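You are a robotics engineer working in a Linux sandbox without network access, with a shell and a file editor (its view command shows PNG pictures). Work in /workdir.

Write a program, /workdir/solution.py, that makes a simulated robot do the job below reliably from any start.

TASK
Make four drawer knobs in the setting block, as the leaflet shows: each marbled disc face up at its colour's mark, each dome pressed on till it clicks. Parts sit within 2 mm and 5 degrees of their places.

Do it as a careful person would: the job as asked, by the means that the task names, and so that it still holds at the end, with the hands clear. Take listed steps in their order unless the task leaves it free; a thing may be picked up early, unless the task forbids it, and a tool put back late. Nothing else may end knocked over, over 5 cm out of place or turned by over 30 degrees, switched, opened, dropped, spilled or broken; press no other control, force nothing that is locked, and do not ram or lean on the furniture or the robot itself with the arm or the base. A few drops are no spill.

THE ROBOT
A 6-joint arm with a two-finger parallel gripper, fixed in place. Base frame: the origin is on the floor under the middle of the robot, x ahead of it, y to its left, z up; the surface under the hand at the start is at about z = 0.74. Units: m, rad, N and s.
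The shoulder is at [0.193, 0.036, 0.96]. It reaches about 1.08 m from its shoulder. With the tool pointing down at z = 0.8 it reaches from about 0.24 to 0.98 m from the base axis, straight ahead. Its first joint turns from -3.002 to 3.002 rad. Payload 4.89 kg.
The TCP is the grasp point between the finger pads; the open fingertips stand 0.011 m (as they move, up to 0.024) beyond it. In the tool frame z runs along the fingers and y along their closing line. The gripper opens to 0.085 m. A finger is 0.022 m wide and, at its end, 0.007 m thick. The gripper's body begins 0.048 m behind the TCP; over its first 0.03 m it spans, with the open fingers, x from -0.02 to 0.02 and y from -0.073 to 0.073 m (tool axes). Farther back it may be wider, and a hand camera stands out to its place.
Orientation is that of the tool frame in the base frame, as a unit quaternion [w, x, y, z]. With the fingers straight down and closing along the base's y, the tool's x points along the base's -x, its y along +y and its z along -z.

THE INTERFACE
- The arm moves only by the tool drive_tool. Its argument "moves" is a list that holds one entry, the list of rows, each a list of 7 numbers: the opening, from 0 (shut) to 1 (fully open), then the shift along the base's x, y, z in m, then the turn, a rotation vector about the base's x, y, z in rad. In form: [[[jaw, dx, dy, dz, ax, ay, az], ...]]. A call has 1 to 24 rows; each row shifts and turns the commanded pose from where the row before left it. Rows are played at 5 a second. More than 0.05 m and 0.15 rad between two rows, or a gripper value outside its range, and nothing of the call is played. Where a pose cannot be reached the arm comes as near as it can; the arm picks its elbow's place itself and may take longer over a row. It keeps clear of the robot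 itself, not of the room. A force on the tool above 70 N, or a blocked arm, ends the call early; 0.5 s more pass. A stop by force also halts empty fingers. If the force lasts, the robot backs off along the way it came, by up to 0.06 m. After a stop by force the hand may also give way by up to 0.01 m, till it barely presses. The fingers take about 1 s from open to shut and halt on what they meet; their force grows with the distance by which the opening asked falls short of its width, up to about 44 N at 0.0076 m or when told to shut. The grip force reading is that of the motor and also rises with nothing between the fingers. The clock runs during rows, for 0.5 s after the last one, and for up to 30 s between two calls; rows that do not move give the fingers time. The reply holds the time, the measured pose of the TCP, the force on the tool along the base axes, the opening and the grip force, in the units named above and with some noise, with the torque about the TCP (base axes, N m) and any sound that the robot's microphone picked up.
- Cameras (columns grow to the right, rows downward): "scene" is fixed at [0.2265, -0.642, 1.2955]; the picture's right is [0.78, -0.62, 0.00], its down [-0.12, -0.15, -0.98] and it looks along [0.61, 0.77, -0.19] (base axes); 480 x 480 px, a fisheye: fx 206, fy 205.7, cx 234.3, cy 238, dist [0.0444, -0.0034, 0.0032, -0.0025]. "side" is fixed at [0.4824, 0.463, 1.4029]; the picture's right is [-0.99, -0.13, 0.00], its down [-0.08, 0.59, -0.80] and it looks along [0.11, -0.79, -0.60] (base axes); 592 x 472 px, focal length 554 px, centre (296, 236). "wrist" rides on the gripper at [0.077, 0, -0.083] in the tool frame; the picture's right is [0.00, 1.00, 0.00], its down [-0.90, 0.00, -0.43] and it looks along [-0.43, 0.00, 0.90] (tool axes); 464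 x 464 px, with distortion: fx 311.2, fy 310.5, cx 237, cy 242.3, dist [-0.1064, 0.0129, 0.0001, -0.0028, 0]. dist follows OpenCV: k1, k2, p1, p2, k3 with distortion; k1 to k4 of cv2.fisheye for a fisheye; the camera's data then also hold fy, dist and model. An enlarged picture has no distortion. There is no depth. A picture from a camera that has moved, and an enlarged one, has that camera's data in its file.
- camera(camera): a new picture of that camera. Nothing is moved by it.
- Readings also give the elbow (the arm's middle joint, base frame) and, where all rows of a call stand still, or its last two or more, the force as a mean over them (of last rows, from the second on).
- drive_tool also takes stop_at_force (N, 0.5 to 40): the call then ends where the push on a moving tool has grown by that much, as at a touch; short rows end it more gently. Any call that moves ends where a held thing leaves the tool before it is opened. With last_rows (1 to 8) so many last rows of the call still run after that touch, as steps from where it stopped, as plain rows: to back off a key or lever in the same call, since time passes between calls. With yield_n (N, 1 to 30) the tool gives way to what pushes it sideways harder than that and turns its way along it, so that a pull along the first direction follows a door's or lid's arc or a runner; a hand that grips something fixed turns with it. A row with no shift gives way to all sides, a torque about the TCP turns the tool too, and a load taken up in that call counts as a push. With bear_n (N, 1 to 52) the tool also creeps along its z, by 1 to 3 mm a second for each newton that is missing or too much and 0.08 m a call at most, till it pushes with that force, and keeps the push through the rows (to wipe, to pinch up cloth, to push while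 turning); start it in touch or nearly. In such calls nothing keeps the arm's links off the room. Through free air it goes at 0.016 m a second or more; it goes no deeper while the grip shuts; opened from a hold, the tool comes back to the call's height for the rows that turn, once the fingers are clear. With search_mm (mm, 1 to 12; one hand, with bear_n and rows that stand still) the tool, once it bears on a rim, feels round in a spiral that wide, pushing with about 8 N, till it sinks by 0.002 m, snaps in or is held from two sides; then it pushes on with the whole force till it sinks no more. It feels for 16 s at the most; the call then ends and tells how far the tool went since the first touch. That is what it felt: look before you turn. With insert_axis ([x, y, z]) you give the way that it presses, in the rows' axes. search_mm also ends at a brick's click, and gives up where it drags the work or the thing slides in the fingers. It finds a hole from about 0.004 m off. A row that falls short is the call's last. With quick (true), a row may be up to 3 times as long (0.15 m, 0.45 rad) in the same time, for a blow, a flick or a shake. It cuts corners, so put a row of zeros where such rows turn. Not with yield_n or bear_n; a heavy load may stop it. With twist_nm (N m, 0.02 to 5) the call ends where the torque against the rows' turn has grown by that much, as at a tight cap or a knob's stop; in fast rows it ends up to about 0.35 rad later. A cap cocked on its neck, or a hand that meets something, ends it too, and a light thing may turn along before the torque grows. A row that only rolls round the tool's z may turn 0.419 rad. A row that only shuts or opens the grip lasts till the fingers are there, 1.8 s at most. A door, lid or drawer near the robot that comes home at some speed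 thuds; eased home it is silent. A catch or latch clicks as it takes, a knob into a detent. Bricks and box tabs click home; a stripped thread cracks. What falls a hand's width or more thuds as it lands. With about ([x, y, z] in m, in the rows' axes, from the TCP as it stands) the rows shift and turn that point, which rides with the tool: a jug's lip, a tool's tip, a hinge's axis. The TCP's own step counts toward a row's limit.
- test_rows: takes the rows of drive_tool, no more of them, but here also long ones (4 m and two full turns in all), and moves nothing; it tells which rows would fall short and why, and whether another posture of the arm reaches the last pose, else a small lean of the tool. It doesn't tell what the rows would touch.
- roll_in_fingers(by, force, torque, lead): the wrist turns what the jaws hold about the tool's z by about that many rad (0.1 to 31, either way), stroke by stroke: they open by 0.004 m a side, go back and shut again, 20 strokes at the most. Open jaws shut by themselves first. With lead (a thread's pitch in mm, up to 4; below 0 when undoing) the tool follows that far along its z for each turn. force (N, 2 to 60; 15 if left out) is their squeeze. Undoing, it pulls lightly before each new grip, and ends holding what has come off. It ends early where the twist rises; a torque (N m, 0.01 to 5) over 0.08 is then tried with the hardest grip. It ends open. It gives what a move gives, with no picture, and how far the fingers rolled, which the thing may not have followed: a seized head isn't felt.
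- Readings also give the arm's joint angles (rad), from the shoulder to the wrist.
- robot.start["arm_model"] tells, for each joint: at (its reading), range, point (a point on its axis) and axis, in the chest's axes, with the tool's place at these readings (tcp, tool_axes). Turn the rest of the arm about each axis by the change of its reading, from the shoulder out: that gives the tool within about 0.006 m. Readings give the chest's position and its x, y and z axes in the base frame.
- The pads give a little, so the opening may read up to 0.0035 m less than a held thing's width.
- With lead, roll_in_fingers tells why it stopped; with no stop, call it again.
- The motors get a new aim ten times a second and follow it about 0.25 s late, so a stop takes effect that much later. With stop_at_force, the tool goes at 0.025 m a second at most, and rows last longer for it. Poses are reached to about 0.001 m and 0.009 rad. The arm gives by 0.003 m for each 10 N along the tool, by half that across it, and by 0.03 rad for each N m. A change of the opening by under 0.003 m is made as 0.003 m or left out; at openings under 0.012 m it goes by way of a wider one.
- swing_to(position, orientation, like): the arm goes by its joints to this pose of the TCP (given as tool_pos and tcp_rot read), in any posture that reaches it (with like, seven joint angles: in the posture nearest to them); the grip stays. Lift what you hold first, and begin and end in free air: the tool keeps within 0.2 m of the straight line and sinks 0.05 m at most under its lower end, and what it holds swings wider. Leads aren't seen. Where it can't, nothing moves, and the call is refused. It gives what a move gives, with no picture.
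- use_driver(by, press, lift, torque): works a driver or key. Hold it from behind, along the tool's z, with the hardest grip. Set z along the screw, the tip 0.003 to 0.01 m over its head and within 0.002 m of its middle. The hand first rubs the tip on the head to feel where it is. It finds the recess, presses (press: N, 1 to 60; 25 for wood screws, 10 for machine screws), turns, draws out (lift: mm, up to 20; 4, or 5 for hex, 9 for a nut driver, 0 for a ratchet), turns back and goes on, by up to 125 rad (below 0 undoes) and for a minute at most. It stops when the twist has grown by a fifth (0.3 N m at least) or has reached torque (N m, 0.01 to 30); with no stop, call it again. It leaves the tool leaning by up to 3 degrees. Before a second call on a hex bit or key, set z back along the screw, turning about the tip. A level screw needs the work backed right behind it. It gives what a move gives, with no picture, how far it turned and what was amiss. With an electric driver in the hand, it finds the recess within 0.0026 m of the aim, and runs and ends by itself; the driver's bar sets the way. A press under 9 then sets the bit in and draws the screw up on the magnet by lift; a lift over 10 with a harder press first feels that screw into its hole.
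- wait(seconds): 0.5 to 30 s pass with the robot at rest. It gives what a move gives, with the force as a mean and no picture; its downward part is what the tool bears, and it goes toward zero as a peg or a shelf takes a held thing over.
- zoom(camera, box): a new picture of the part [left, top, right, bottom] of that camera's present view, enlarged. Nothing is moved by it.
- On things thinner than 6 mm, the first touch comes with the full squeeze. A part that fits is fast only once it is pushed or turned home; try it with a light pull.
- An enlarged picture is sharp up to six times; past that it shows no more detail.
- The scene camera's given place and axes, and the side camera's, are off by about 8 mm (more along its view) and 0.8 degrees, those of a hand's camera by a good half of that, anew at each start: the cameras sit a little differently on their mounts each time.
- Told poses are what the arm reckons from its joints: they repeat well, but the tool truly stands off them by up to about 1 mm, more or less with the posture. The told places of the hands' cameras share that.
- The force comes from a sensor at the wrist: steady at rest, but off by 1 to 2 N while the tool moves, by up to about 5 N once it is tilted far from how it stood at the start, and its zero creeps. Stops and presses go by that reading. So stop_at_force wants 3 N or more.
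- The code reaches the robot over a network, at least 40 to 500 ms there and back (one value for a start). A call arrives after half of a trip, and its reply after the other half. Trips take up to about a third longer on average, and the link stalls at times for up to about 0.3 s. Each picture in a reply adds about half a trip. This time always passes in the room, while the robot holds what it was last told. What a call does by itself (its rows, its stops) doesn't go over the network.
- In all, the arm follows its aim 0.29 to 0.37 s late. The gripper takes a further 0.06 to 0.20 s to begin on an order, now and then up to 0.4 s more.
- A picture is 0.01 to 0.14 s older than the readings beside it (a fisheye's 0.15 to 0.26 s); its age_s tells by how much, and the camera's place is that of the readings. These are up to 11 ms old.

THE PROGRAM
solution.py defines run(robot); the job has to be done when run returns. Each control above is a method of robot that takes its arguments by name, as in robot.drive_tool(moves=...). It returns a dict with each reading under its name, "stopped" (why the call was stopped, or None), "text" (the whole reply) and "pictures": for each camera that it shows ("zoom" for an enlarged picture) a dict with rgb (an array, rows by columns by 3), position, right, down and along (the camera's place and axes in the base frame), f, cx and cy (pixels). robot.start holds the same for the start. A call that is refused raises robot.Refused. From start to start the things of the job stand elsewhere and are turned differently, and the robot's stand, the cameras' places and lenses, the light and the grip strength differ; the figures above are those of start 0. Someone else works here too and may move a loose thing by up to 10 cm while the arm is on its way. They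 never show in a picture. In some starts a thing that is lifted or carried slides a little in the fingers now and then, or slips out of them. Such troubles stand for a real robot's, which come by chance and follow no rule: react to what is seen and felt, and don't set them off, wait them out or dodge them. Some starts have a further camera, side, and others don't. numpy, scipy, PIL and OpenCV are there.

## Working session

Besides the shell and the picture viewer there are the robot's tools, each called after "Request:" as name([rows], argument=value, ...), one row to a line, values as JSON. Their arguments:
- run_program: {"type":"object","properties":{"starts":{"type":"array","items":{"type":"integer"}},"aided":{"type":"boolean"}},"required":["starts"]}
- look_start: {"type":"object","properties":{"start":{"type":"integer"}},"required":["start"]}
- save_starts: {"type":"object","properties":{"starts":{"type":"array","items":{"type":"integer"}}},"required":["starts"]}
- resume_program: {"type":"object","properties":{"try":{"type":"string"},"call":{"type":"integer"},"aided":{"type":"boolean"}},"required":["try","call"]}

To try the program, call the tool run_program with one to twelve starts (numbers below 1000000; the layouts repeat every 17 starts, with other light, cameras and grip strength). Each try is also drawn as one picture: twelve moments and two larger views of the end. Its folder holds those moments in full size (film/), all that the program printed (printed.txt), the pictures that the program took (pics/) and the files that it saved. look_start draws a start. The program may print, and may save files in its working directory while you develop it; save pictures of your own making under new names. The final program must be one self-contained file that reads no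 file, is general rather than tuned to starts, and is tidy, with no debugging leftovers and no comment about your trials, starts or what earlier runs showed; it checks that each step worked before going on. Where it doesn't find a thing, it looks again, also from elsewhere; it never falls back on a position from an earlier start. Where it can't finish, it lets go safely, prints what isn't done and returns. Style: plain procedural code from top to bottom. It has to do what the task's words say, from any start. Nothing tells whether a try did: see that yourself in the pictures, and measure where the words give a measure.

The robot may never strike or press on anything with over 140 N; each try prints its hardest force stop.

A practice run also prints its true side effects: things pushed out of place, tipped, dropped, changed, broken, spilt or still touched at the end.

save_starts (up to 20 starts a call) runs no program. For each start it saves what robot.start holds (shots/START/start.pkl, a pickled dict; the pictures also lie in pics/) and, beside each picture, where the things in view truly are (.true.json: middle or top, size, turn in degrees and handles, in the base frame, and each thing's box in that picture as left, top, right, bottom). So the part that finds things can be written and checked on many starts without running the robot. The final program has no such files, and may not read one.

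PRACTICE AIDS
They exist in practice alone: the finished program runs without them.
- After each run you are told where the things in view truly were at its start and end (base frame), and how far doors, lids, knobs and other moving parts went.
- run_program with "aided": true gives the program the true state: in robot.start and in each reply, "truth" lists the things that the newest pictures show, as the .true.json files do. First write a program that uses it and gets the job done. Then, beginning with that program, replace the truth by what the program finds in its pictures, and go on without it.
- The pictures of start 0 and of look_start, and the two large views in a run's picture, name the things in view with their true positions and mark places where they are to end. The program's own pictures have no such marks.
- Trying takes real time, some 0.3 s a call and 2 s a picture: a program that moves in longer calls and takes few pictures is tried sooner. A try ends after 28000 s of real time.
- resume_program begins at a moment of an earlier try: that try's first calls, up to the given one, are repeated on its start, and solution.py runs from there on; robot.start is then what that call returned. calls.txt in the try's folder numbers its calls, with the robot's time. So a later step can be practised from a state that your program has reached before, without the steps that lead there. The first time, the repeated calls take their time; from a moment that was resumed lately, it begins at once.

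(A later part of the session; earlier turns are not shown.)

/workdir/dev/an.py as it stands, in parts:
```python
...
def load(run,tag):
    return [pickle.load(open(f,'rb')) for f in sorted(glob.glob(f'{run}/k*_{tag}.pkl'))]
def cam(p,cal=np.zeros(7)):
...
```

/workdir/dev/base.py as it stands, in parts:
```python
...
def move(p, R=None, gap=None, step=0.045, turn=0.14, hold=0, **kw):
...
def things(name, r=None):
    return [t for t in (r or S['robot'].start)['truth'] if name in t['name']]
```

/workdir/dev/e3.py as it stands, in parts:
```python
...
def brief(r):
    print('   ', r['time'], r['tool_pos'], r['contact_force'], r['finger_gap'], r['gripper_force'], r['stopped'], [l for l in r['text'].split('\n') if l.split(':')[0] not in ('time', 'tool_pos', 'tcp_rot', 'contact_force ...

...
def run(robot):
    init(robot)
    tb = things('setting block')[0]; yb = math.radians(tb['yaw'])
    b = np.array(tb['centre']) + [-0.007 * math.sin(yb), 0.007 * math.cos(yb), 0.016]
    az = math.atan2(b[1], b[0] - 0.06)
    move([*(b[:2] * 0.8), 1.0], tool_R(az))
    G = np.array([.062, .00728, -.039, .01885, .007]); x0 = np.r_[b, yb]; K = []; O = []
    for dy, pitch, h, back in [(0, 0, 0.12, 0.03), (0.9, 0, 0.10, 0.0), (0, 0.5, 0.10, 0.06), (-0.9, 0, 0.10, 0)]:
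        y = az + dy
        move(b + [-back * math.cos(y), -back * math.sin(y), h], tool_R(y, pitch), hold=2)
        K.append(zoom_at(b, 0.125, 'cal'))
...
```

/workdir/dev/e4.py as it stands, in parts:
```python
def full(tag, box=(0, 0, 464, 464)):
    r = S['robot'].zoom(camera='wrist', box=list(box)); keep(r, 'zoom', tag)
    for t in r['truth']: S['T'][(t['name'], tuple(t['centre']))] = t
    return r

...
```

View /workdir/my/m.png

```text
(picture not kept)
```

```bash
cd /workdir; mkdir -p src; cat > src/a_geom.py <<'E'
"""Makes four drawer knobs in the setting block: blanks, then discs, then domes.

Everything is found with the wrist camera, by fitting the known shapes of the parts to the
edges in its pictures.  A part's pose is six numbers: its middle and its axis (the way that
points up in the finished knob).  The pose of a flat thing is x, y, z and its turn.
"""
import math
from types import SimpleNamespace

import cv2
import numpy as np
from scipy.optimize import least_squares
from scipy.spatial.transform import Rotation

# ---------------------------------------------------------------- the things of the job

UP = np.array([0.0, 0.0, 1.0])
HUES = {'gold': 38, 'teal': 188, 'purple': 260, 'pink': 330}

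# The block's pose is the middle of its row of holes, on its top; the marks lie toward -y.
BLOCK_HEIGHT = 0.032
BLOCK_X, BLOCK_Y = (-0.125, 0.125), (-0.049, 0.035)
HOLE_X = (np.arange(4) - 1.5) * 0.062
HOLE_RADIUS, HOLE_DEPTH = 0.00728, 0.0145
MARK_Y, MARK_HALF_LENGTH, MARK_HALF_WIDTH = -0.039, 0.01885, 0.007

BOARD_X, BOARD_Y, BOARD_HEIGHT = (-0.12, 0.12), (-0.068, 0.068), 0.009
PEG_TOP, RACK_TOP = 0.018, 0.021
CUP_DEPTH = 0.009

# Round things.  Profiles are (radius, height over the middle) in mm; wall is the straight
# part that the fingers take; rings are further edges that show on the top face.
SHAPES = {
    'blank': SimpleNamespace(
        radius=0.0193, half=0.01675, wall=(0.00475, 0.01675),
        body=[(19.0, 4.75), (19.25, 5.1), (19.25, 16.3), (18.8, 16.75)],
        stem=[(6.4, -16.75), (7.0, -16.1), (7.0, 4.0)], rings=[(17.5, 16.5)]),
    'disc': SimpleNamespace(
        radius=0.0165, half=0.002, wall=(-0.002, 0.002),
        body=[(16.5, -2.0), (16.5, 2.0)], stem=None, rings=[(16.3, 2.0)]),
    'dome': SimpleNamespace(
        radius=0.0169, half=0.0083, wall=(-0.0075, 0.0037),
        body=[(16.1, -8.3), (16.9, -7.5), (16.9, 3.5), (16.3, 5.0), (14.6, 6.2), (12.0, 7.2),
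              (8.5, 7.9), (4.4, 8.3)], stem=None, rings=[]),
    'peg': SimpleNamespace(
        radius=0.011, half=0.0045, wall=(-0.0045, 0.0045),
        body=[(11.0, -4.5), (11.0, 4.5)], stem=None, rings=[(11.0, 4.5)]),
}

rng = np.random.default_rng(0)


# ---------------------------------------------------------------- geometry

def unit(v):
    return v / (np.linalg.norm(v, axis=-1, keepdims=True) + 1e-12)


def wrap(angle):
    return (angle + math.pi) % (2 * math.pi) - math.pi


def heading(yaw):
    """The level unit vector (or vectors) at this turn."""
    return np.stack([np.cos(yaw), np.sin(yaw), 0 * np.asarray(yaw, float)], -1)


def turn_of(rotvec):
    return Rotation.from_rotvec(rotvec).as_matrix()


def rotvec_of(matrix):
    return Rotation.from_matrix(matrix).as_rotvec()


def angle_between(a, b):
    return math.acos(np.clip(unit(a) @ unit(b), -1, 1))


def flat_distance(a, b):
    return np.linalg.norm(np.asarray(a)[..., :2] - np.asarray(b)[..., :2], axis=-1)


def from_frame(frame, points):
    """Points given in a flat thing's frame, in the base frame."""
    return np.asarray(points) @ turn_of(frame[3] * UP).T + frame[:3]


def to_frame(frame, points):
    return (np.asarray(points) - frame[:3]) @ turn_of(frame[3] * UP)


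def grid_round(centre, reach, step):
    """A level square grid of points."""
    line = np.arange(-reach, reach + step / 2, step)
    x, y = np.meshgrid(line, line)
    return np.stack([x, y, 0 * x], -1) + centre


E
cat > src/b_vision.py <<'E'
# ---------------------------------------------------------------- pictures

def make_view(picture, mount):
    """An enlarged picture with its camera, corrected by the mount's shift and turn."""
    axes = np.array([picture['right'], picture['down'], picture['along']]).T
    return SimpleNamespace(
        picture=picture, rgb=picture['rgb'], f=picture['f'], cache={},
        centre=np.array([picture['cx'], picture['cy']]) - 0.5,
        eye=picture['position'] + axes @ mount[:3], axes=axes @ turn_of(mount[3:]))


def project(view, points):
    local = (points - view.eye) @ view.axes
    return view.centre + view.f * local[..., :2] / np.maximum(local[..., 2:], 1e-3)


def rays(view, pixels):
    flat = (np.asarray(pixels) - view.centre) / view.f
    return unit(np.concatenate([flat, np.ones_like(flat[..., :1])], -1) @ view.axes.T)


def on_plane(view, pixels, z):
    ray = rays(view, pixels)
    return view.eye + ray * (z - view.eye[2]) / np.minimum(ray[..., 2:], -0.05)


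def pixel_index(view, pixels):
    """Row, column, and whether the place lies in the picture."""
    top = np.array(view.rgb.shape[1::-1]) - 3
    index = np.rint(np.clip(pixels, 2, top)).astype(int)
    return index[..., 1], index[..., 0], ((pixels > 2) & (pixels < top)).all(-1)


def log_image(view):
    if 'log' not in view.cache:
        view.cache['log'] = np.log(view.rgb.astype(np.float32) + 25)
    return view.cache['log']


def blueness(view):
    """High on the clear domes, low on wood and lowest on brass, in light and shade alike."""
    if 'blue' not in view.cache:
        image = log_image(view)
        view.cache['blue'] = cv2.GaussianBlur(image[..., 2] - image[..., 0], (0, 0), 1.2)
    return view.cache['blue']


def colour_masks(view):
    """Where the picture shows each of the four colours."""
    if 'colours' not in view.cache:
        smooth = cv2.GaussianBlur(view.rgb.astype(np.float32) / 255, (0, 0), 0.7)
        hue, saturation, value = cv2.split(cv2.cvtColor(smooth, cv2.COLOR_RGB2HSV))
        view.cache['colours'] = {
            name: (abs((hue - middle + 180) % 360 - 180) < 24) & (value > 0.12)
            & (saturation > (0.58 if name == 'gold' else 0.3)) for name, middle in HUES.items()}
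    return view.cache['colours']


def colour_shares(view, points):
    row, column, _ = pixel_index(view, project(view, points))
    return {name: mask[row, column].mean() for name, mask in colour_masks(view).items()}


def edge_maps(view, spread):
    """For twelve directions: how sure an edge lies within spread pixels, from 0 to 1."""
    if 'edges' not in view.cache:
        smooth = cv2.GaussianBlur(log_image(view), (0, 0), 0.8)
        gx, gy = (cv2.Sobel(smooth, -1, 1 - k, k, scale=1 / 8) for k in (0, 1))
        y, x = np.mgrid[-5:6, -5:6]
        slopes, peaks = [], []
        for c, s, _ in heading(np.arange(12) * math.pi / 12):
            kernel = np.exp(-(x * c + y * s) ** 2 / 0.7 - (y * c - x * s) ** 2 / 10)
            slope = cv2.filter2D(gx * float(c) + gy * float(s), -1, kernel / kernel.sum())
            slope = np.sqrt(cv2.transform(slope * slope, np.ones((1, 3))))
            sides = [np.roll(slope, (round(k * s), round(k * c)), (0, 1)) for k in (-4, 4)]
            slopes.append(slope)
            peaks.append(slope - np.minimum(*sides))
        slopes = np.array(slopes)
        noise = float(np.quantile(slopes[:, ::4, ::4], 0.4)) + 0.0005
        sure = np.clip((np.array(peaks) - 2 * noise) / (2 * noise + 0.008), 0, 1)
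        view.cache['edges'] = sure * (slopes / (slopes.max(0) + 1e-9)) ** 3
    spread = max(1, round(spread))
    if spread not in view.cache:
        disk = cv2.getStructuringElement(cv2.MORPH_ELLIPSE, (2 * spread - 1,) * 2)
        view.cache[spread] = np.array([cv2.GaussianBlur(cv2.dilate(layer, disk), (0, 0), 0.6 * spread)
                                       for layer in view.cache['edges']])
    return view.cache[spread]


# ---------------------------------------------------------------- outlines
# A model takes a view and many poses.  For each it gives points on the edges that should
# show, the stretch of edge that each point stands for (zero if hidden; it runs clockwise
# as the camera sees it), and the step in blueness that is expected on crossing it inward.

def turned_outline(eye, poses, profile, count):
    """The outline of a convex body of revolution."""
    radius, height = np.array(profile).T / 1000
    middle, axis = poses[:, None, :3], unit(poses[:, None, 3:])
    above = ((eye - middle) * axis).sum(-1, keepdims=True)
    beside = eye - middle - above * axis
    distance = np.linalg.norm(beside, axis=-1, keepdims=True)
    near = unit(beside)
    side = np.cross(axis, near)
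    angles = (np.arange(count)[:, None] + 0.5) * 2 * math.pi / count
    steep = (radius - distance * np.cos(angles)) / np.maximum((above - height) * np.sign(above), 1e-4)
    ring = steep.argmax(-1)[..., None]
    points = [middle + height[ring] * axis
              + radius[ring] * (np.cos(angles) * near + np.sin(angles) * side)]
    along = [(np.sin(angles) * near - np.cos(angles) * side)
             * np.sign(above) * radius[ring] * 2 * math.pi / count]
    wall = height[radius == radius.max()]
    if len(wall) == 2:
        cosine = np.minimum(radius.max() / (distance + 1e-9), 1)
        pieces = math.ceil((wall[1] - wall[0]) * count / (2 * math.pi * radius.max()))
        length = (wall[1] - wall[0]) / pieces
        levels = wall[0] + (np.arange(pieces)[:, None] + 0.5) * length
        for sign in (-1, 1):
            outward = cosine * near + sign * np.sqrt(1 - cosine ** 2) * side
            points.append(middle + levels * axis + radius.max() * outward)
            along.append(-sign * length * axis * (cosine < 1) + 0 * levels)
    return np.concatenate(points, 1), np.concatenate(along, 1)


def part_model(kind, count=40):
    shape = SHAPES[kind]
    tint = {'dome': 0.05, 'blank': -0.15}.get(kind, 0)

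    def model(view, poses):
        middle, axis = poses[:, None, :3], unit(poses[:, None, 3:])
        above = ((view.eye - middle) * axis).sum(-1, keepdims=True)
        pieces = [(*turned_outline(view.eye, poses, shape.body, count), tint)]
        for ring in shape.rings:
            points, along = turned_outline(view.eye, poses, [ring], count)
            pieces.append((points, 0.7 * along * (above > shape.half + 0.02), 0))
        if shape.stem:
            points, along = turned_outline(view.eye, poses, shape.stem, count // 3)
            level = ((points - middle) * axis).sum(-1, keepdims=True)
            share = (shape.wall[0] - level) / np.maximum(above - level, 1e-4)
            crossing = points + share * (view.eye - points) - middle - shape.wall[0] * axis
            shows = np.linalg.norm(crossing, axis=-1, keepdims=True) > shape.radius
            pieces.append((points, along * shows * (level < shape.wall[0] - 0.001), 0))
        return (np.concatenate([p[0] for p in pieces], 1), np.concatenate([p[1] for p in pieces], 1),
                np.concatenate([np.full(p[0].shape[1], p[2]) for p in pieces]))
    return model


def flat_model(loops):
    """The model of closed lines (lists of x, y) drawn on a level face."""
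    starts = np.concatenate(loops)
    ends = np.concatenate([np.roll(loop, -1, 0) for loop in loops])
    middles, stretches = (starts + ends) / 2, ends - starts

    def model(view, poses):
        axes = np.stack([heading(poses[:, 3]), heading(poses[:, 3] + math.pi / 2)], 1)
        return poses[:, None, :3] + middles @ axes, stretches @ axes, np.zeros(len(middles))
    return model


def rectangle(xs, ys, step):
    corners = np.array([(xs[0], ys[0]), (xs[1], ys[0]), (xs[1], ys[1]), (xs[0], ys[1])])
    return np.concatenate([np.linspace(a, b, round(np.linalg.norm(b - a) / step), endpoint=False)
                           for a, b in zip(corners, np.roll(corners, -1, 0))])


def block_model(holes, border=False):
    """The block's marks, with the given holes and, if asked, the border of its top."""
    circle = heading((np.arange(20) + 0.5) * math.pi / 10 - math.pi / 2)[:, :2] / math.cos(math.pi / 20)
    straight = MARK_HALF_LENGTH - MARK_HALF_WIDTH
    half = np.concatenate([MARK_HALF_WIDTH * circle[:10] + (straight, 0),
                           [(x, MARK_HALF_WIDTH) for x in np.linspace(straight, -straight, 9)[1:-1]]])
    loops = [np.concatenate([half, -half]) + (x, MARK_Y) for x in HOLE_X]
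    loops += [HOLE_RADIUS * circle + (HOLE_X[k], 0) for k in holes]
    return flat_model(loops + ([rectangle(BLOCK_X, BLOCK_Y, 0.012)] if border else []))


# ---------------------------------------------------------------- fitting

def picture_outline(view, model, poses):
    """A model's edges in a picture: pixels, inward normals, lengths in pixels and tints."""
    points, along, tint = model(view, poses)
    pixels = project(view, points)
    stretch = (project(view, points + 0.01 * along) - pixels) * 100
    length = np.linalg.norm(stretch, axis=-1)
    return pixels, stretch[..., ::-1] * (-1, 1) / (length[..., None] + 1e-9), length, tint


def support(views, model, poses, tolerance):
    """For each pose, the share of the model's edges that the views show within the tolerance."""
    total = 0
    for view in views:
        scale = view.f / max((poses[:, :3].mean(0) - view.eye) @ view.axes[:, 2], 0.05)
        pixels, inward, length, tint = picture_outline(view, model, poses)
        row, column, inside = pixel_index(view, pixels)
        direction = np.rint(np.arctan2(inward[..., 1], inward[..., 0]) * 12 / math.pi).astype(int) % 12
        found = edge_maps(view, min(tolerance * scale, 12))[direction, row, column]
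        if tint.any():
            offset = inward * (2 + (tolerance + 0.0005) * scale)
            step = (blueness(view)[pixel_index(view, pixels + offset)[:2]]
                    - blueness(view)[pixel_index(view, pixels - offset)[:2]])
            agrees = np.where(tint == 0, 1, np.clip(step / np.where(tint == 0, 1, tint), -1, 1))
            found = found * (0.55 + 0.45 * agrees)
        total = total + (np.where(inside, found, 0.2) * length).sum(1) / (length.sum(1) + 1e-9)
    return total / len(views)


def search(views, model, seeds, jitter, tolerances, keep=6):
    """Climbs from the best seeds to the poses with most support; gives them, best first."""
    scores = np.concatenate([support(views, model, seeds[k:k + 3000], tolerances[0])
                             for k in range(0, len(seeds), 3000)])
    poses = []
    while len(poses) < keep and scores.max() > 0:
        poses.append(seeds[scores.argmax()])
        scores[(abs(seeds - poses[-1]) <= 2 * np.asarray(jitter) + 1e-9).all(1)] = -1
    poses = np.array(poses or seeds[:1])
    for tolerance in tolerances:
        for size in (1, 0.7, 0.5, 0.3):
            steps = rng.normal(size=(len(poses), 50, len(jitter))) * jitter
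            steps[:, 0] = 0
            trials = poses[:, None] + steps * size * tolerance / tolerances[0]
            scores = support(views, model, trials.reshape(-1, len(jitter)), tolerance).reshape(-1, 50)
            poses = trials[np.arange(len(poses)), scores.argmax(1)]
    return poses[np.argsort(-scores.max(1))]


def nearest_edges(view, model, pose, reach):
    """For each model point, the picture's edge within reach pixels, its normal and its weight."""
    pixels, inward, length, _ = (item[0] for item in picture_outline(view, model, pose[None]))
    if 'smooth' not in view.cache:
        view.cache['smooth'] = cv2.GaussianBlur(view.rgb.astype(np.float32), (0, 0), 0.8)
    offsets = np.arange(-math.ceil(reach) - 1.5, math.ceil(reach) + 1.6, 0.5)
    lines = pixels[:, None] + offsets[:, None] * inward[:, None]
    sideways = inward[:, None, ::-1] * (-1, 1)
    profile = sum(cv2.remap(view.cache['smooth'], (lines + k * sideways).astype(np.float32), None,
                            cv2.INTER_CUBIC, borderMode=cv2.BORDER_REPLICATE) for k in (-1.5, 0, 1.5))
    slope = np.linalg.norm(profile[:, 2:] - profile[:, :-2], axis=-1) / 3
    before, here, after, offsets = slope[:, :-2], slope[:, 1:-1], slope[:, 2:], offsets[2:-2]
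    merit = (here >= before) * (here > after) * np.sqrt(here) * np.exp(-0.5 * (offsets / reach) ** 2)
    best = np.arange(len(pixels)), merit.argmax(1)
    bend = np.minimum(before[best] - 2 * here[best] + after[best], -1e-6)
    shift = offsets[best[1]] + np.clip(0.25 * (before[best] - after[best]) / bend, -0.5, 0.5)
    weight = np.minimum(here[best] / 6, 1) * (merit[best] > 0) * pixel_index(view, pixels)[2]
    return pixels + shift[:, None] * inward, inward, weight * np.minimum(length / length.mean(), 1)


def edge_errors(view, model, pose, edges):
    pixels, normals, weights = edges
    return ((project(view, model(view, pose[None])[0][0]) - pixels) * normals).sum(1) * weights


def refine(views, model, pose, slack, reaches=(4, 3, 2)):
    """Fits a pose to the edges near it; slack tells how far each number may easily move."""
    slack, change = np.asarray(slack, float), np.zeros(len(pose))
    for reach in reaches:
        edges = [nearest_edges(view, model, pose + change * slack, reach) for view in views]
        change = least_squares(
            lambda c: np.concatenate([edge_errors(view, model, pose + c * slack, found)
                                      for view, found in zip(views, edges)] + [0.3 * c]),
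            change, loss='cauchy', f_scale=reach / 3, max_nfev=12).x
    return pose + change * slack


def fit_part(views, kind, seeds, jitter=(0.002,) * 3 + (0.15,) * 3, keep=6):
    """The best pose of a round part near the seeds, and the share of its edges that show."""
    model = part_model(kind, 72)
    poses = search(views, part_model(kind, 32), seeds, jitter, (0.0015, 0.0007), keep)[:3]
    poses = np.array([refine(views, model, pose, jitter) for pose in poses])
    poses[:, 3:] = unit(poses[:, 3:])
    scores = support(views, model, poses, 0.0003)
    return poses[scores.argmax()], scores.max()


def resting_height(kind, axes):
    """How high a part's middle stands over its lowest point."""
    shape = SHAPES[kind]
    radius, height = np.array(shape.body + (shape.stem or [])).T / 1000
    upward = unit(np.asarray(axes))[..., 2:]
    return (radius * np.sqrt(1 - np.minimum(upward ** 2, 1)) - height * upward).max(-1)


def loose_seeds(kind, eye, place, floor):
    """Poses that a part may have that was seen from eye at place: any tilt, any support."""
    axes = [UP, -UP]
    for tilt, count in ((0.4, 8), (1.03, 16), (1.57, 16), (2.7, 6)):
        axes += list(heading(np.arange(count) * 2 * math.pi / count) * math.sin(tilt) + UP * math.cos(tilt))
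    seeds = []
    for axis in axes:
        for lift in np.arange(0, 0.022 if abs(axis[2]) > 0.9 else 0.01, 0.003):
            z = floor + lift + resting_height(kind, axis)
            middles = grid_round(eye + (place - eye) * (z - eye[2]) / (place[2] - eye[2]), 0.009, 0.003)
            seeds += [np.r_[middle, axis] for middle in middles.reshape(-1, 3)]
    return np.array(seeds)


E
cat > dev/data.py <<'E'
import pickle,glob,os,time
exec(open('/workdir/src/a_geom.py').read()); exec(open('/workdir/src/b_vision.py').read())
if os.path.exists('/workdir/src/c_find.py'): exec(open('/workdir/src/c_find.py').read())
np.set_printoptions(precision=2,suppress=True,linewidth=170)
def load(run,tag): return [pickle.load(open(f,'rb')) for f in sorted(glob.glob(f'{run}/k*_{tag}.pkl'))]
def truth(run): return pickle.load(open(f'{run}/T.pkl','rb'))
def tblock(T):
    tb=[t for t in T if 'setting block' in t['name']][0]; y=math.radians(tb['yaw'])
    return np.r_[np.array(tb['centre'])+[-0.007*math.sin(y),0.007*math.cos(y),0.016],y]
def mount(run):
    f=f'{run}/mount.npy'
    if not os.path.exists(f):
        x0=tblock(truth(run)); m=block_model(range(4)); V=[make_view(k['pic'],np.zeros(6)) for k in load(run,'cal')]; E=[]
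        for v in V:
            seeds=np.array([np.r_[p,x0[3]] for z in (-.006,0,.006) for p in grid_round(x0[:3]+z*UP,.012,.003).reshape(-1,3)])
            x=search([v],m,seeds,(.002,.002,.003,.02),(.002,.001),3)[0]; x=refine([v],m,x,(.002,.002,.002,.02)); E.append(nearest_edges(v,m,x,2))
        o=least_squares(lambda p:np.concatenate([edge_errors(make_view(v.picture,p[:6]),m,p[6:],e) for v,e in zip(V,E)]),np.r_[np.zeros(6),x0],loss='cauchy',f_scale=.4,x_scale=1e-3)
        print(run,o.x[:6]*1000,(o.x[6:]-x0)*1000,np.median(abs(o.fun)).round(3)); np.save(f,o.x[:6])
    return np.load(f)
def overlay(v,model,pose,col=(255,0,0),im=None):
    im=v.rgb.copy() if im is None else im
    px,n,l,_=picture_outline(v,model,pose[None])
    for q,w in zip(px[0],l[0]):
        if w>0 and abs(q).max()<2000: cv2.circle(im,tuple(np.round(q*8).astype(int).tolist()),8,col,-1,cv2.LINE_AA,3)
    return im
def label(im,s): cv2.putText(im,s,(3,16),0,.55,(255,0,0),2); return im
def sheet(ims,n,sz,out='/workdir/my/m.png'):
    ims=[cv2.resize(i,(sz,sz),interpolation=cv2.INTER_AREA) for i in ims]
    while len(ims)%n: ims.append(ims[0]*0)
    cv2.imwrite(out,np.vstack([np.hstack(ims[i:i+n]) for i in range(0,len(ims),n)])[:,:,::-1])
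RUNS=[f'/workdir/runs/005_start{s}' for s in (1,3,5,6,7,8,10,11,12,13,14)]
E
cat > /tmp/c.py <<'E'
exec(open('/workdir/dev/data.py').read())
import sys
kind=sys.argv[1]; ims=[]
for run in RUNS:
    mt=mount(run); T=[t for t in truth(run) if t['name'].endswith(kind)]; K=load(run,kind)
    for a,b in zip(K[::2],K[1::2]):
        V=[make_view(k['pic'],mt) for k in (a,b)]
        c=on_plane(V[0],[232,232],.757); t=min(T,key=lambda t:flat_distance(t['centre'],c)); tc=np.array(t['centre'])
        t0=time.time(); pose,s=fit_part(V,kind,loose_seeds(kind,tc+[-.1,.1,.4],tc+rng.normal(size=3)*.002,.74))
        tilt=np.degrees(angle_between(pose[3:],UP)); e=(pose[:3]-tc)*1000
        bad=np.linalg.norm(e)>1.8 or abs(tilt-t['tilt'])>3.5
        print(run[-7:],e,round(tilt),t['tilt'],round(s,2),round(time.time()-t0,1),'BAD' if bad else '')
        if bad: ims+=[label(overlay(v,part_model(kind,60),pose),run[-7:]+' %d %d'%(tilt,t['tilt'])) for v in V]
if ims: sheet(ims[:12],4,400)
E
python3 /tmp/c.py dome
```

```text
/workdir/runs/005_start1 [-2.66 -2.4  -6.1   1.62 -2.27  4.09] [-0.78 -0.32  0.12  6.46] 0.233
_start1 [-0.81 -0.61  0.11] 1 0 0.91 1.0 
_start1 [-0.78 -0.3   0.08] 0 0 0.87 1.0 
_start1 [-0.24 -0.98  1.  ] 180 180 0.89 1.0 
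_start1 [-0.37 -1.13  0.18] 31 31 0.9 1.0 
/workdir/runs/005_start3 [-1.54 -1.76 -5.37  4.96 -2.36  8.95] [-0.01  0.96 -0.43  2.87] 0.16
_start3 [-0.27  0.78 -0.29] 1 0 0.92 0.9 
_start3 [-0.52  1.33 -0.38] 25 25 0.91 1.0 
_start3 [-0.58  1.82 -0.07] 1 0 0.79 1.1 BAD
_start3 [-0.32  1.24 -0.88] 22 22 0.89 1.0 
/workdir/runs/005_start5 [-1.57 -2.09  7.44  6.73  0.41 -8.16] [-0.22 -0.25  0.24  2.75] 0.131
_start5 [-0.05  0.67  0.08] 1 0 0.85 1.0 
_start5 [-0.02  0.17 -0.67] 21 21 0.88 1.0 
_start5 [-0.3  -0.89 -3.5 ] 161 18 0.9 1.0 BAD
_start5 [0.25 0.11 0.96] 180 180 0.94 1.0 
/workdir/runs/005_start6 [-0.5   3.56  4.34 -9.98 -4.43 11.9 ] [ 0.41  0.69 -0.17 -5.23] 0.143
_start6 [-0.03  0.63 -3.7 ] 161 19 0.91 1.0 BAD
_start6 [ 0.68  1.32 -3.72] 157 23 0.88 1.0 BAD
_start6 [ 0.01 -0.01 -0.77] 35 33 0.84 1.0 
_start6 [-0.04 -0.72  3.7 ] 3 180 0.84 1.0 BAD
/workdir/runs/005_start7 [-1.47  3.63  3.81 -3.17  2.38  5.38] [ 1.2  -1.16  0.78 -0.27] 0.122
_start7 [ 0.18 -0.2  -2.67] 179 0 0.81 0.9 BAD
_start7 [ 0.35 -0.36  1.55] 180 180 0.96 0.9 
_start7 [1.05 0.22 0.67] 0 0 0.91 1.0 
_start7 [ 0.2  -0.16  1.14] 0 0 0.86 1.0 
/workdir/runs/005_start8 [  0.94   0.9    6.79  -1.53  -4.85 -10.52] [-0.27 -0.7  -1.53 -6.04] 0.14
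_start8 [-1.68  0.05 -1.55] 0 0 0.89 1.0 BAD
_start8 [-0.6   0.18 -1.93] 0 0 0.88 1.0 BAD
_start8 [-0.65 -0.97 -1.24] 179 180 0.9 1.0 
_start8 [-0.98 -0.28 -1.59] 1 0 0.83 1.0 BAD
/workdir/runs/005_start10 [ 1.83  7.52  0.77 10.18  5.    5.32] [ 0.65  0.16  0.22 -6.95] 0.128
start10 [-0.35 -0.2  -0.22] 0 0 0.86 0.9 
start10 [-0.41  0.15  0.01] 0 0 0.94 0.9 
start10 [-0.16  0.25 -0.17] 0 0 0.9 1.0 
start10 [-0.55 -0.63 -0.02] 25 25 0.9 1.0 
/workdir/runs/005_start11 [-5.01  8.19  9.02 -3.6   2.88  1.12] [ 0.39 -0.14 -0.29 -2.23] 0.149
start11 [ 0.27  0.23 -0.44] 1 0 0.81 1.0 
start11 [ 1.3   0.77 -0.6 ] 24 23 0.85 1.1 
start11 [ 0.08  1.11 -0.67] 23 24 0.81 1.0 
start11 [ 0.7   0.45 -3.89] 177 0 0.76 1.1 BAD
/workdir/runs/005_start12 [-1.7  -0.66  1.97 -0.58 -0.75  3.38] [ 0.34 -0.75  0.64 -7.9 ] 0.214
start12 [-0.15 -0.35 -0.44] 18 17 0.88 1.1 
start12 [-0.15 -0.51  0.32] 20 19 0.88 1.1 
start12 [ 0.13 -0.91 -0.15] 28 28 0.95 1.0 
start12 [ 0.26 -1.17  0.2 ] 0 0 0.88 1.0 
/workdir/runs/005_start13 [ 0.45  3.37 -0.57  3.92  2.58  0.78] [ 0.62 -0.42  0.93  0.53] 0.212
start13 [0.09 0.05 1.12] 1 0 0.93 1.1 
start13 [-0.76  0.6  -2.06] 157 23 0.91 1.0 BAD
start13 [0.32 0.5  0.78] 1 0 0.91 1.0 
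start13 [0.11 0.21 0.9 ] 20 20 0.88 1.0 
/workdir/runs/005_start14 [-0.35 -0.39 -1.36 -2.63 -1.18 -1.38] [ 0.16 -0.05  0.56 -2.88] 0.168
start14 [-0.62  0.58  0.52] 0 0 0.91 1.0 
start14 [-0.54  0.18  0.19] 0 0 0.88 1.0 
start14 [-0.71  0.19  0.23] 20 20 0.86 0.9 
start14 [-0.9   0.44  0.56] 1 0 0.84 1.0 
```

```bash
cd /workdir; cat > /tmp/d.py <<'E'
exec(open('/workdir/dev/data.py').read())
p=np.load('my/cal5.npy')
V=[make_view(k['pic'],p[:6]) for k in load('runs/003_start5','dome')]
def prof(g,n=9):
    R,ch,h0,top,pp,q=g; t=np.linspace(0,1.45,n)
    return [(R-ch,-8.3),(R,-8.3+ch)]+[(R*np.cos(a)**pp,h0+(top-h0)*np.sin(a)**q) for a in t]
def model(view,P):
    pts,al=turned_outline(view.eye,P[:,:6],prof(P[0,6:],25),160); return pts[:,:160],al[:,:160],np.zeros(160)
for h0,pp in ((3.,1.),(2.,.7),(3.5,.8)):
    x=np.r_[.4473,-.5647,.7487,0,0,-1,16.9,.8,h0,8.5,pp,pp]
    x=refine(V,model,x,[.001]*3+[.001]*3+[1,.05,1,1,.2,.2],(6,4,3,2,2,1.5))
    print(x[:3]*1000,x[3:],[np.sqrt(np.mean(np.clip(edge_errors(v,model,x,nearest_edges(v,model,x,2)),-1,1)**2)).round(2) for v in V])
print(np.array(prof(x[6:])))
sheet([overlay(v,model,x) for v in V[2:]],2,700)
E
python3 /tmp/d.py
```

```text
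[ 447.32 -564.75  748.58] [-0.   -0.01 -1.   16.82  0.41  3.48  7.33  0.32  1.89] [np.float64(0.25), np.float64(0.5), np.float64(0.33), np.float64(0.3)]
[ 447.32 -564.75  748.58] [-0.   -0.01 -1.   16.82  0.41  3.48  7.32  0.32  1.89] [np.float64(0.25), np.float64(0.5), np.float64(0.33), np.float64(0.3)]
[ 447.32 -564.75  748.58] [-0.   -0.01 -1.   16.82  0.41  3.48  7.32  0.32  1.88] [np.float64(0.25), np.float64(0.5), np.float64(0.33), np.float64(0.3)]
[[16.41 -8.3 ]
 [16.82 -7.89]
 [16.82  3.48]
 [16.73  3.63]
 [16.46  4.02]
 [16.01  4.59]
 [15.34  5.25]
 [14.43  5.93]
 [13.19  6.54]
 [11.44  7.  ]
 [ 8.59  7.27]]
```

```bash
cd /workdir; python3 - <<'E'
s=open('src/a_geom.py').read()
s=s.replace("""body=[(16.1, -8.3), (16.9, -7.5), (16.9, 3.5), (16.3, 5.0), (14.6, 6.2), (12.0, 7.2),
              (8.5, 7.9), (4.4, 8.3)]""","""body=[(16.2, -8.3), (16.85, -7.7), (16.85, 3.0), (16.45, 4.05), (15.3, 5.25), (13.2, 6.45),
              (10.0, 7.4), (4.4, 8.3)]""").replace("wall=(-0.0075, 0.0037)","wall=(-0.0077, 0.003)")
open('src/a_geom.py','w').write(s)
E
cat > /tmp/d.py <<'E'
exec(open('/workdir/dev/data.py').read())
kind='dome'; out=[]
for run in RUNS:
    mt=mount(run); T=[t for t in truth(run) if t['name'].endswith(kind)]; K=load(run,kind)
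    for a,b in zip(K[::2],K[1::2]):
        V=[make_view(k['pic'],mt) for k in (a,b)]
        c=on_plane(V[0],[232,232],.757); t=min(T,key=lambda t:flat_distance(t['centre'],c)); tc=np.array(t['centre'])
        pose,s=fit_part(V,kind,loose_seeds(kind,tc+[-.1,.1,.4],tc,.74))
        twin,s2=fit_part(V,kind,np.r_[pose[:3]-.004*pose[3:],-pose[3:]][None])
        if abs(np.degrees(angle_between(pose[3:],UP))-t['tilt'])>40: pose,twin,s,s2=twin,pose,s2,s
        m=part_model(kind,120)
        r=[np.mean([np.mean(np.minimum(abs(edge_errors(v,m,x,nearest_edges(v,m,x,2))),1)) for v in V]) for x in (pose,twin)]
        out.append('%s t%d s %.2f %.2f r %.2f %.2f dz %.1f'%(run[-2:],t['tilt'],s,s2,r[0],r[1],(twin[2]-pose[2])*1000))
for i in range(0,len(out),4): print(' | '.join(out[i:i+4]))
E
python3 /tmp/d.py; sed -i 's/>1.8 or/>2.6 or/' /tmp/c.py; python3 /tmp/c.py blank | paste - - -;  python3 /tmp/c.py disc | paste - - -
```

```text
t1 t0 s 0.89 0.86 r 0.39 0.48 dz -4.1 | t1 t0 s 0.83 0.81 r 0.41 0.50 dz -4.2 | t1 t180 s 0.85 0.82 r 0.37 0.42 dz 4.2 | t1 t31 s 0.90 0.76 r 0.27 0.57 dz -3.0
t3 t0 s 0.91 0.86 r 0.32 0.43 dz -4.1 | t3 t25 s 0.92 0.89 r 0.27 0.46 dz -3.4 | t3 t0 s 0.79 0.75 r 0.36 0.45 dz -4.2 | t3 t22 s 0.90 0.85 r 0.28 0.47 dz -3.7
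t5 t0 s 0.83 0.84 r 0.51 0.55 dz -4.2 | t5 t21 s 0.90 0.77 r 0.35 0.52 dz -3.8 | t5 t18 s 0.87 0.88 r 0.48 0.42 dz -4.2 | t5 t180 s 0.91 0.89 r 0.38 0.42 dz 4.2
t6 t19 s 0.92 0.93 r 0.44 0.40 dz -3.8 | t6 t23 s 0.84 0.89 r 0.62 0.51 dz -3.7 | t6 t33 s 0.85 0.65 r 0.41 0.44 dz -3.0 | t6 t180 s 0.85 0.85 r 0.46 0.52 dz 4.3
t7 t0 s 0.82 0.80 r 0.47 0.51 dz -4.2 | t7 t180 s 0.93 0.92 r 0.40 0.43 dz 4.2 | t7 t0 s 0.90 0.87 r 0.44 0.49 dz -4.3 | t7 t0 s 0.84 0.82 r 0.34 0.45 dz -4.2
t8 t0 s 0.85 0.83 r 0.47 0.56 dz -4.3 | t8 t0 s 0.85 0.84 r 0.46 0.50 dz -4.2 | t8 t180 s 0.85 0.84 r 0.47 0.45 dz 4.2 | t8 t0 s 0.81 0.80 r 0.46 0.50 dz -4.2
10 t0 s 0.84 0.82 r 0.31 0.39 dz -4.2 | 10 t0 s 0.89 0.89 r 0.41 0.51 dz -4.3 | 10 t0 s 0.87 0.86 r 0.37 0.44 dz -4.2 | 10 t25 s 0.90 0.87 r 0.29 0.43 dz -3.4
11 t0 s 0.80 0.78 r 0.40 0.45 dz -4.2 | 11 t23 s 0.82 0.81 r 0.57 0.44 dz -4.0 | 11 t24 s 0.79 0.74 r 0.53 0.52 dz -3.5 | 11 t0 s 0.77 0.74 r 0.40 0.56 dz -4.5
12 t17 s 0.84 0.82 r 0.51 0.58 dz -4.3 | 12 t19 s 0.86 0.81 r 0.44 0.43 dz -4.1 | 12 t28 s 0.95 0.93 r 0.35 0.34 dz -3.7 | 12 t0 s 0.85 0.83 r 0.45 0.53 dz -4.2
13 t0 s 0.93 0.88 r 0.37 0.46 dz -4.2 | 13 t23 s 0.94 0.89 r 0.34 0.56 dz -3.3 | 13 t0 s 0.88 0.87 r 0.43 0.51 dz -4.3 | 13 t20 s 0.93 0.80 r 0.43 0.46 dz -3.8
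14 t0 s 0.89 0.86 r 0.44 0.51 dz -4.3 | 14 t0 s 0.86 0.84 r 0.39 0.45 dz -4.2 | 14 t20 s 0.83 0.80 r 0.34 0.43 dz -3.6 | 14 t0 s 0.84 0.83 r 0.32 0.40 dz -4.1
_start1 [-0.39 -0.38  0.27] 61 59 0.78 1.8 	_start1 [ 0.2  -0.34 -1.01] 2 0 0.77 1.9 	_start3 [-1.36 -0.26 -1.94] 1 0 0.73 2.1 
_start5 [ 0.44 -0.38 -0.55] 2 0 0.75 2.0 	_start5 [-0.03 -0.17 -0.72] 1 0 0.77 1.9 	_start6 [ 1.03 -0.78 -1.76] 3 0 0.69 1.9 
_start7 [ 0.82 -0.83 -0.46] 4 1 0.76 1.8 	_start7 [ 1.1   0.48 -0.15] 2 0 0.79 2.0 	_start7 [ 0.12 -0.78 -0.17] 3 0 0.77 1.9 
_start8 [-0.95 -0.73 -2.14] 60 59 0.77 1.9 	_start8 [-0.15 -1.4  -2.67] 3 0 0.73 1.9 BAD	start10 [-0.06  0.51  0.32] 59 59 0.85 1.9 
start10 [ 0.28 -0.41 -1.  ] 3 0 0.77 1.7 	start11 [-0.5   0.75 -0.7 ] 60 59 0.74 1.8 	start11 [-0.71  0.64 -1.27] 2 0 0.75 1.7 
start12 [ 0.12 -0.56 -0.21] 1 0 0.8 1.8 	start12 [-0.12 -0.5  -0.58] 2 0 0.81 1.8 	start12 [ 0.45 -0.47 -0.58] 1 0 0.78 1.9 
start13 [-0.01  0.51 -0.44] 1 0 0.83 1.8 	start13 [-0.37 -0.02 -0.02] 2 0 0.8 1.9 	start14 [-0.81 -0.45  0.37] 58 59 0.77 1.8 
start14 [-1.15 -0.55 -0.96] 1 0 0.74 1.9 		
_start1 [ 0.69  2.19 -7.73] 170 0 0.62 1.3 BAD	_start1 [ 0.07 -0.75 -4.66] 152 0 0.66 1.2 BAD	_start3 [ -0.04   2.03 -10.83] 167 0 0.56 1.3 BAD
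_start3 [-0.91  0.78 -0.73] 1 0 0.84 1.3 	_start5 [-0.26  1.59 -9.46] 167 0 0.65 1.3 BAD	_start5 [  0.4    1.35 -11.34] 171 0 0.6 1.2 BAD
_start6 [-1.5   1.02 -3.9 ] 151 0 0.54 1.2 BAD	_start6 [-0.14  1.25 -6.13] 159 0 0.51 1.2 BAD	_start7 [0.7  0.17 0.3 ] 1 0 0.78 1.1 
_start7 [ 1.69 -0.06 -4.58] 153 0 0.53 1.2 BAD	_start8 [-1.07 -0.73 -5.28] 153 0 0.51 1.1 BAD	_start8 [-1.16 -0.74 -6.34] 150 0 0.57 1.2 BAD
start10 [-0.36  1.09 -4.34] 151 0 0.54 1.2 BAD	start10 [ 0.35 -1.26 -6.2 ] 137 0 0.56 1.3 BAD	start11 [-0.01  1.29 -8.5 ] 179 0 0.65 1.2 BAD
start11 [-0.55  0.47 -4.95] 151 0 0.63 1.2 BAD	start12 [ 0.53 -0.06  0.2 ] 1 0 0.79 1.2 	start12 [ 0.69 -0.11  0.12] 179 0 0.82 1.1 BAD
start13 [ 0.75  2.09 -8.27] 172 0 0.6 1.3 BAD	start13 [-0.02  0.35  0.87] 1 0 0.84 1.2 	start14 [ -0.75   1.27 -10.06] 167 0 0.56 1.3 BAD
start14 [-0.24  0.31 -4.4 ] 148 0 0.59 1.2 BAD		
```

```bash
cd /workdir; cat > /tmp/d.py <<'E'
exec(open('/workdir/dev/data.py').read())
p=np.load('my/cal5.npy'); sh=SHAPES['blank']; base=part_model('blank',120)
def model(view,P):
    R,hb,ht,ri,hi=P[0,6:]
    sh.body=[(R-.3,hb),(R,hb+.3),(R,ht-.5),(R-.5,ht)]; sh.rings=[(ri,hi)]
    a,b=turned_outline(view.eye,P[:,:6],sh.body,120); c,d=turned_outline(view.eye,P[:,:6],sh.rings,120); e,f=turned_outline(view.eye,P[:,:6],[(R,5),(R,16)],120)
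    return np.concatenate([a[:,:120],c,e[:,120:122],e[:,124:130],e[:,-8:]],1),np.concatenate([b[:,:120],d,f[:,120:122],f[:,124:130],f[:,-8:]],1),np.zeros(256)
sets=[([make_view(k['pic'],p[:6]) for k in load('runs/003_start5','blank')],[.7407,-.2484,.757],.7722)]
for run in RUNS:
    mt=mount(run); K=load(run,'blank'); V=[make_view(k['pic'],mt) for k in K[-2:]]
    c=on_plane(V[0],[232,232],.757); tc=min([t['centre'] for t in truth(run) if t['name'].endswith('blank')],key=lambda t:flat_distance(t,c))
    sets.append((V,fit_part(V,'blank',np.r_[tc,UP][None],(.002,)*3+(1e-4,)*3)[0][:3],0))
for V,c,zb in sets:
    x=np.r_[c,0,0,1,19.25,4.75,16.75,17.15,16.]
    x=refine(V,model,x,[.001]*3+[1e-4]*3+[1,1,.001,1,1],(4,3,2,2,1.5))
    print(x[2].round(4),x[6:],np.array([np.sqrt(np.mean(np.clip(edge_errors(v,model,x,nearest_edges(v,model,x,2)),-1,1)**2)) for v in V]))
E
python3 /tmp/d.py
```

```text
0.7569 [19.06  3.86 16.75 17.22 15.86] [0.62 0.66 0.37 0.74]
0.7658 [19.38  4.08 16.75 17.68 15.3 ] [0.56 0.72]
0.765 [19.42  4.27 16.75 17.77 15.44] [0.5  0.48]
0.7662 [19.42  4.16 16.75 17.8  15.44] [0.54 0.5 ]
0.7645 [19.44  5.31 16.75 17.4  15.84] [0.45 0.61]
0.7664 [19.43  4.16 16.75 17.83 15.39] [0.51 0.51]
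0.7641 [19.45  4.25 16.75 17.79 15.46] [0.53 0.52]
0.7654 [19.46  4.29 16.75 17.75 15.48] [0.56 0.52]
0.7653 [19.36  4.19 16.75 17.49 15.67] [0.85 0.49]
0.7663 [19.38  4.17 16.75 17.71 15.45] [0.54 0.51]
0.7665 [19.42  4.16 16.75 17.78 15.42] [0.51 0.5 ]
0.766 [19.32  3.96 16.75 17.77 15.29] [0.68 0.62]
```

```bash
cd /workdir; cat > /tmp/d.py <<'E'
exec(open('/workdir/dev/data.py').read())
p=np.load('my/cal5.npy')
V=[make_view(k['pic'],p[:6]) for k in load('runs/003_start5','blank')]
c=np.array([.7407,-.2484,.7569])
# meridian sections: near and far side, each view back-projected
rows=[]
for v in V:
    d=unit((c-v.eye)*[1,1,0]); ims=[]
    for sg in (-1,1):
        r,h=np.meshgrid(np.arange(15,21.5,.02),np.arange(19,13,-.02))
        uv=project(v,c+(sg*r[...,None]*d+h[...,None]*UP)/1000).astype(np.float32); im=cv2.remap(v.rgb,uv,None,cv2.INTER_CUBIC)
        im=(255*(im/255)**.7).astype(np.uint8)
        P=[(17.15,13),(17.15,16),(17.9,16.75),(18.8,16.75),(19.25,16.3),(19.25,13)]
        cv2.polylines(im,[np.array([((a-15)/.02,(19-b)/.02) for a,b in P]).astype(np.int32)],False,(255,0,0),1); ims.append(im)
    rows.append(np.vstack(ims))
cv2.imwrite('my/m.png',np.hstack(rows)[:,:,::-1])
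E
python3 /tmp/d.py
```

```text
(no output)
```

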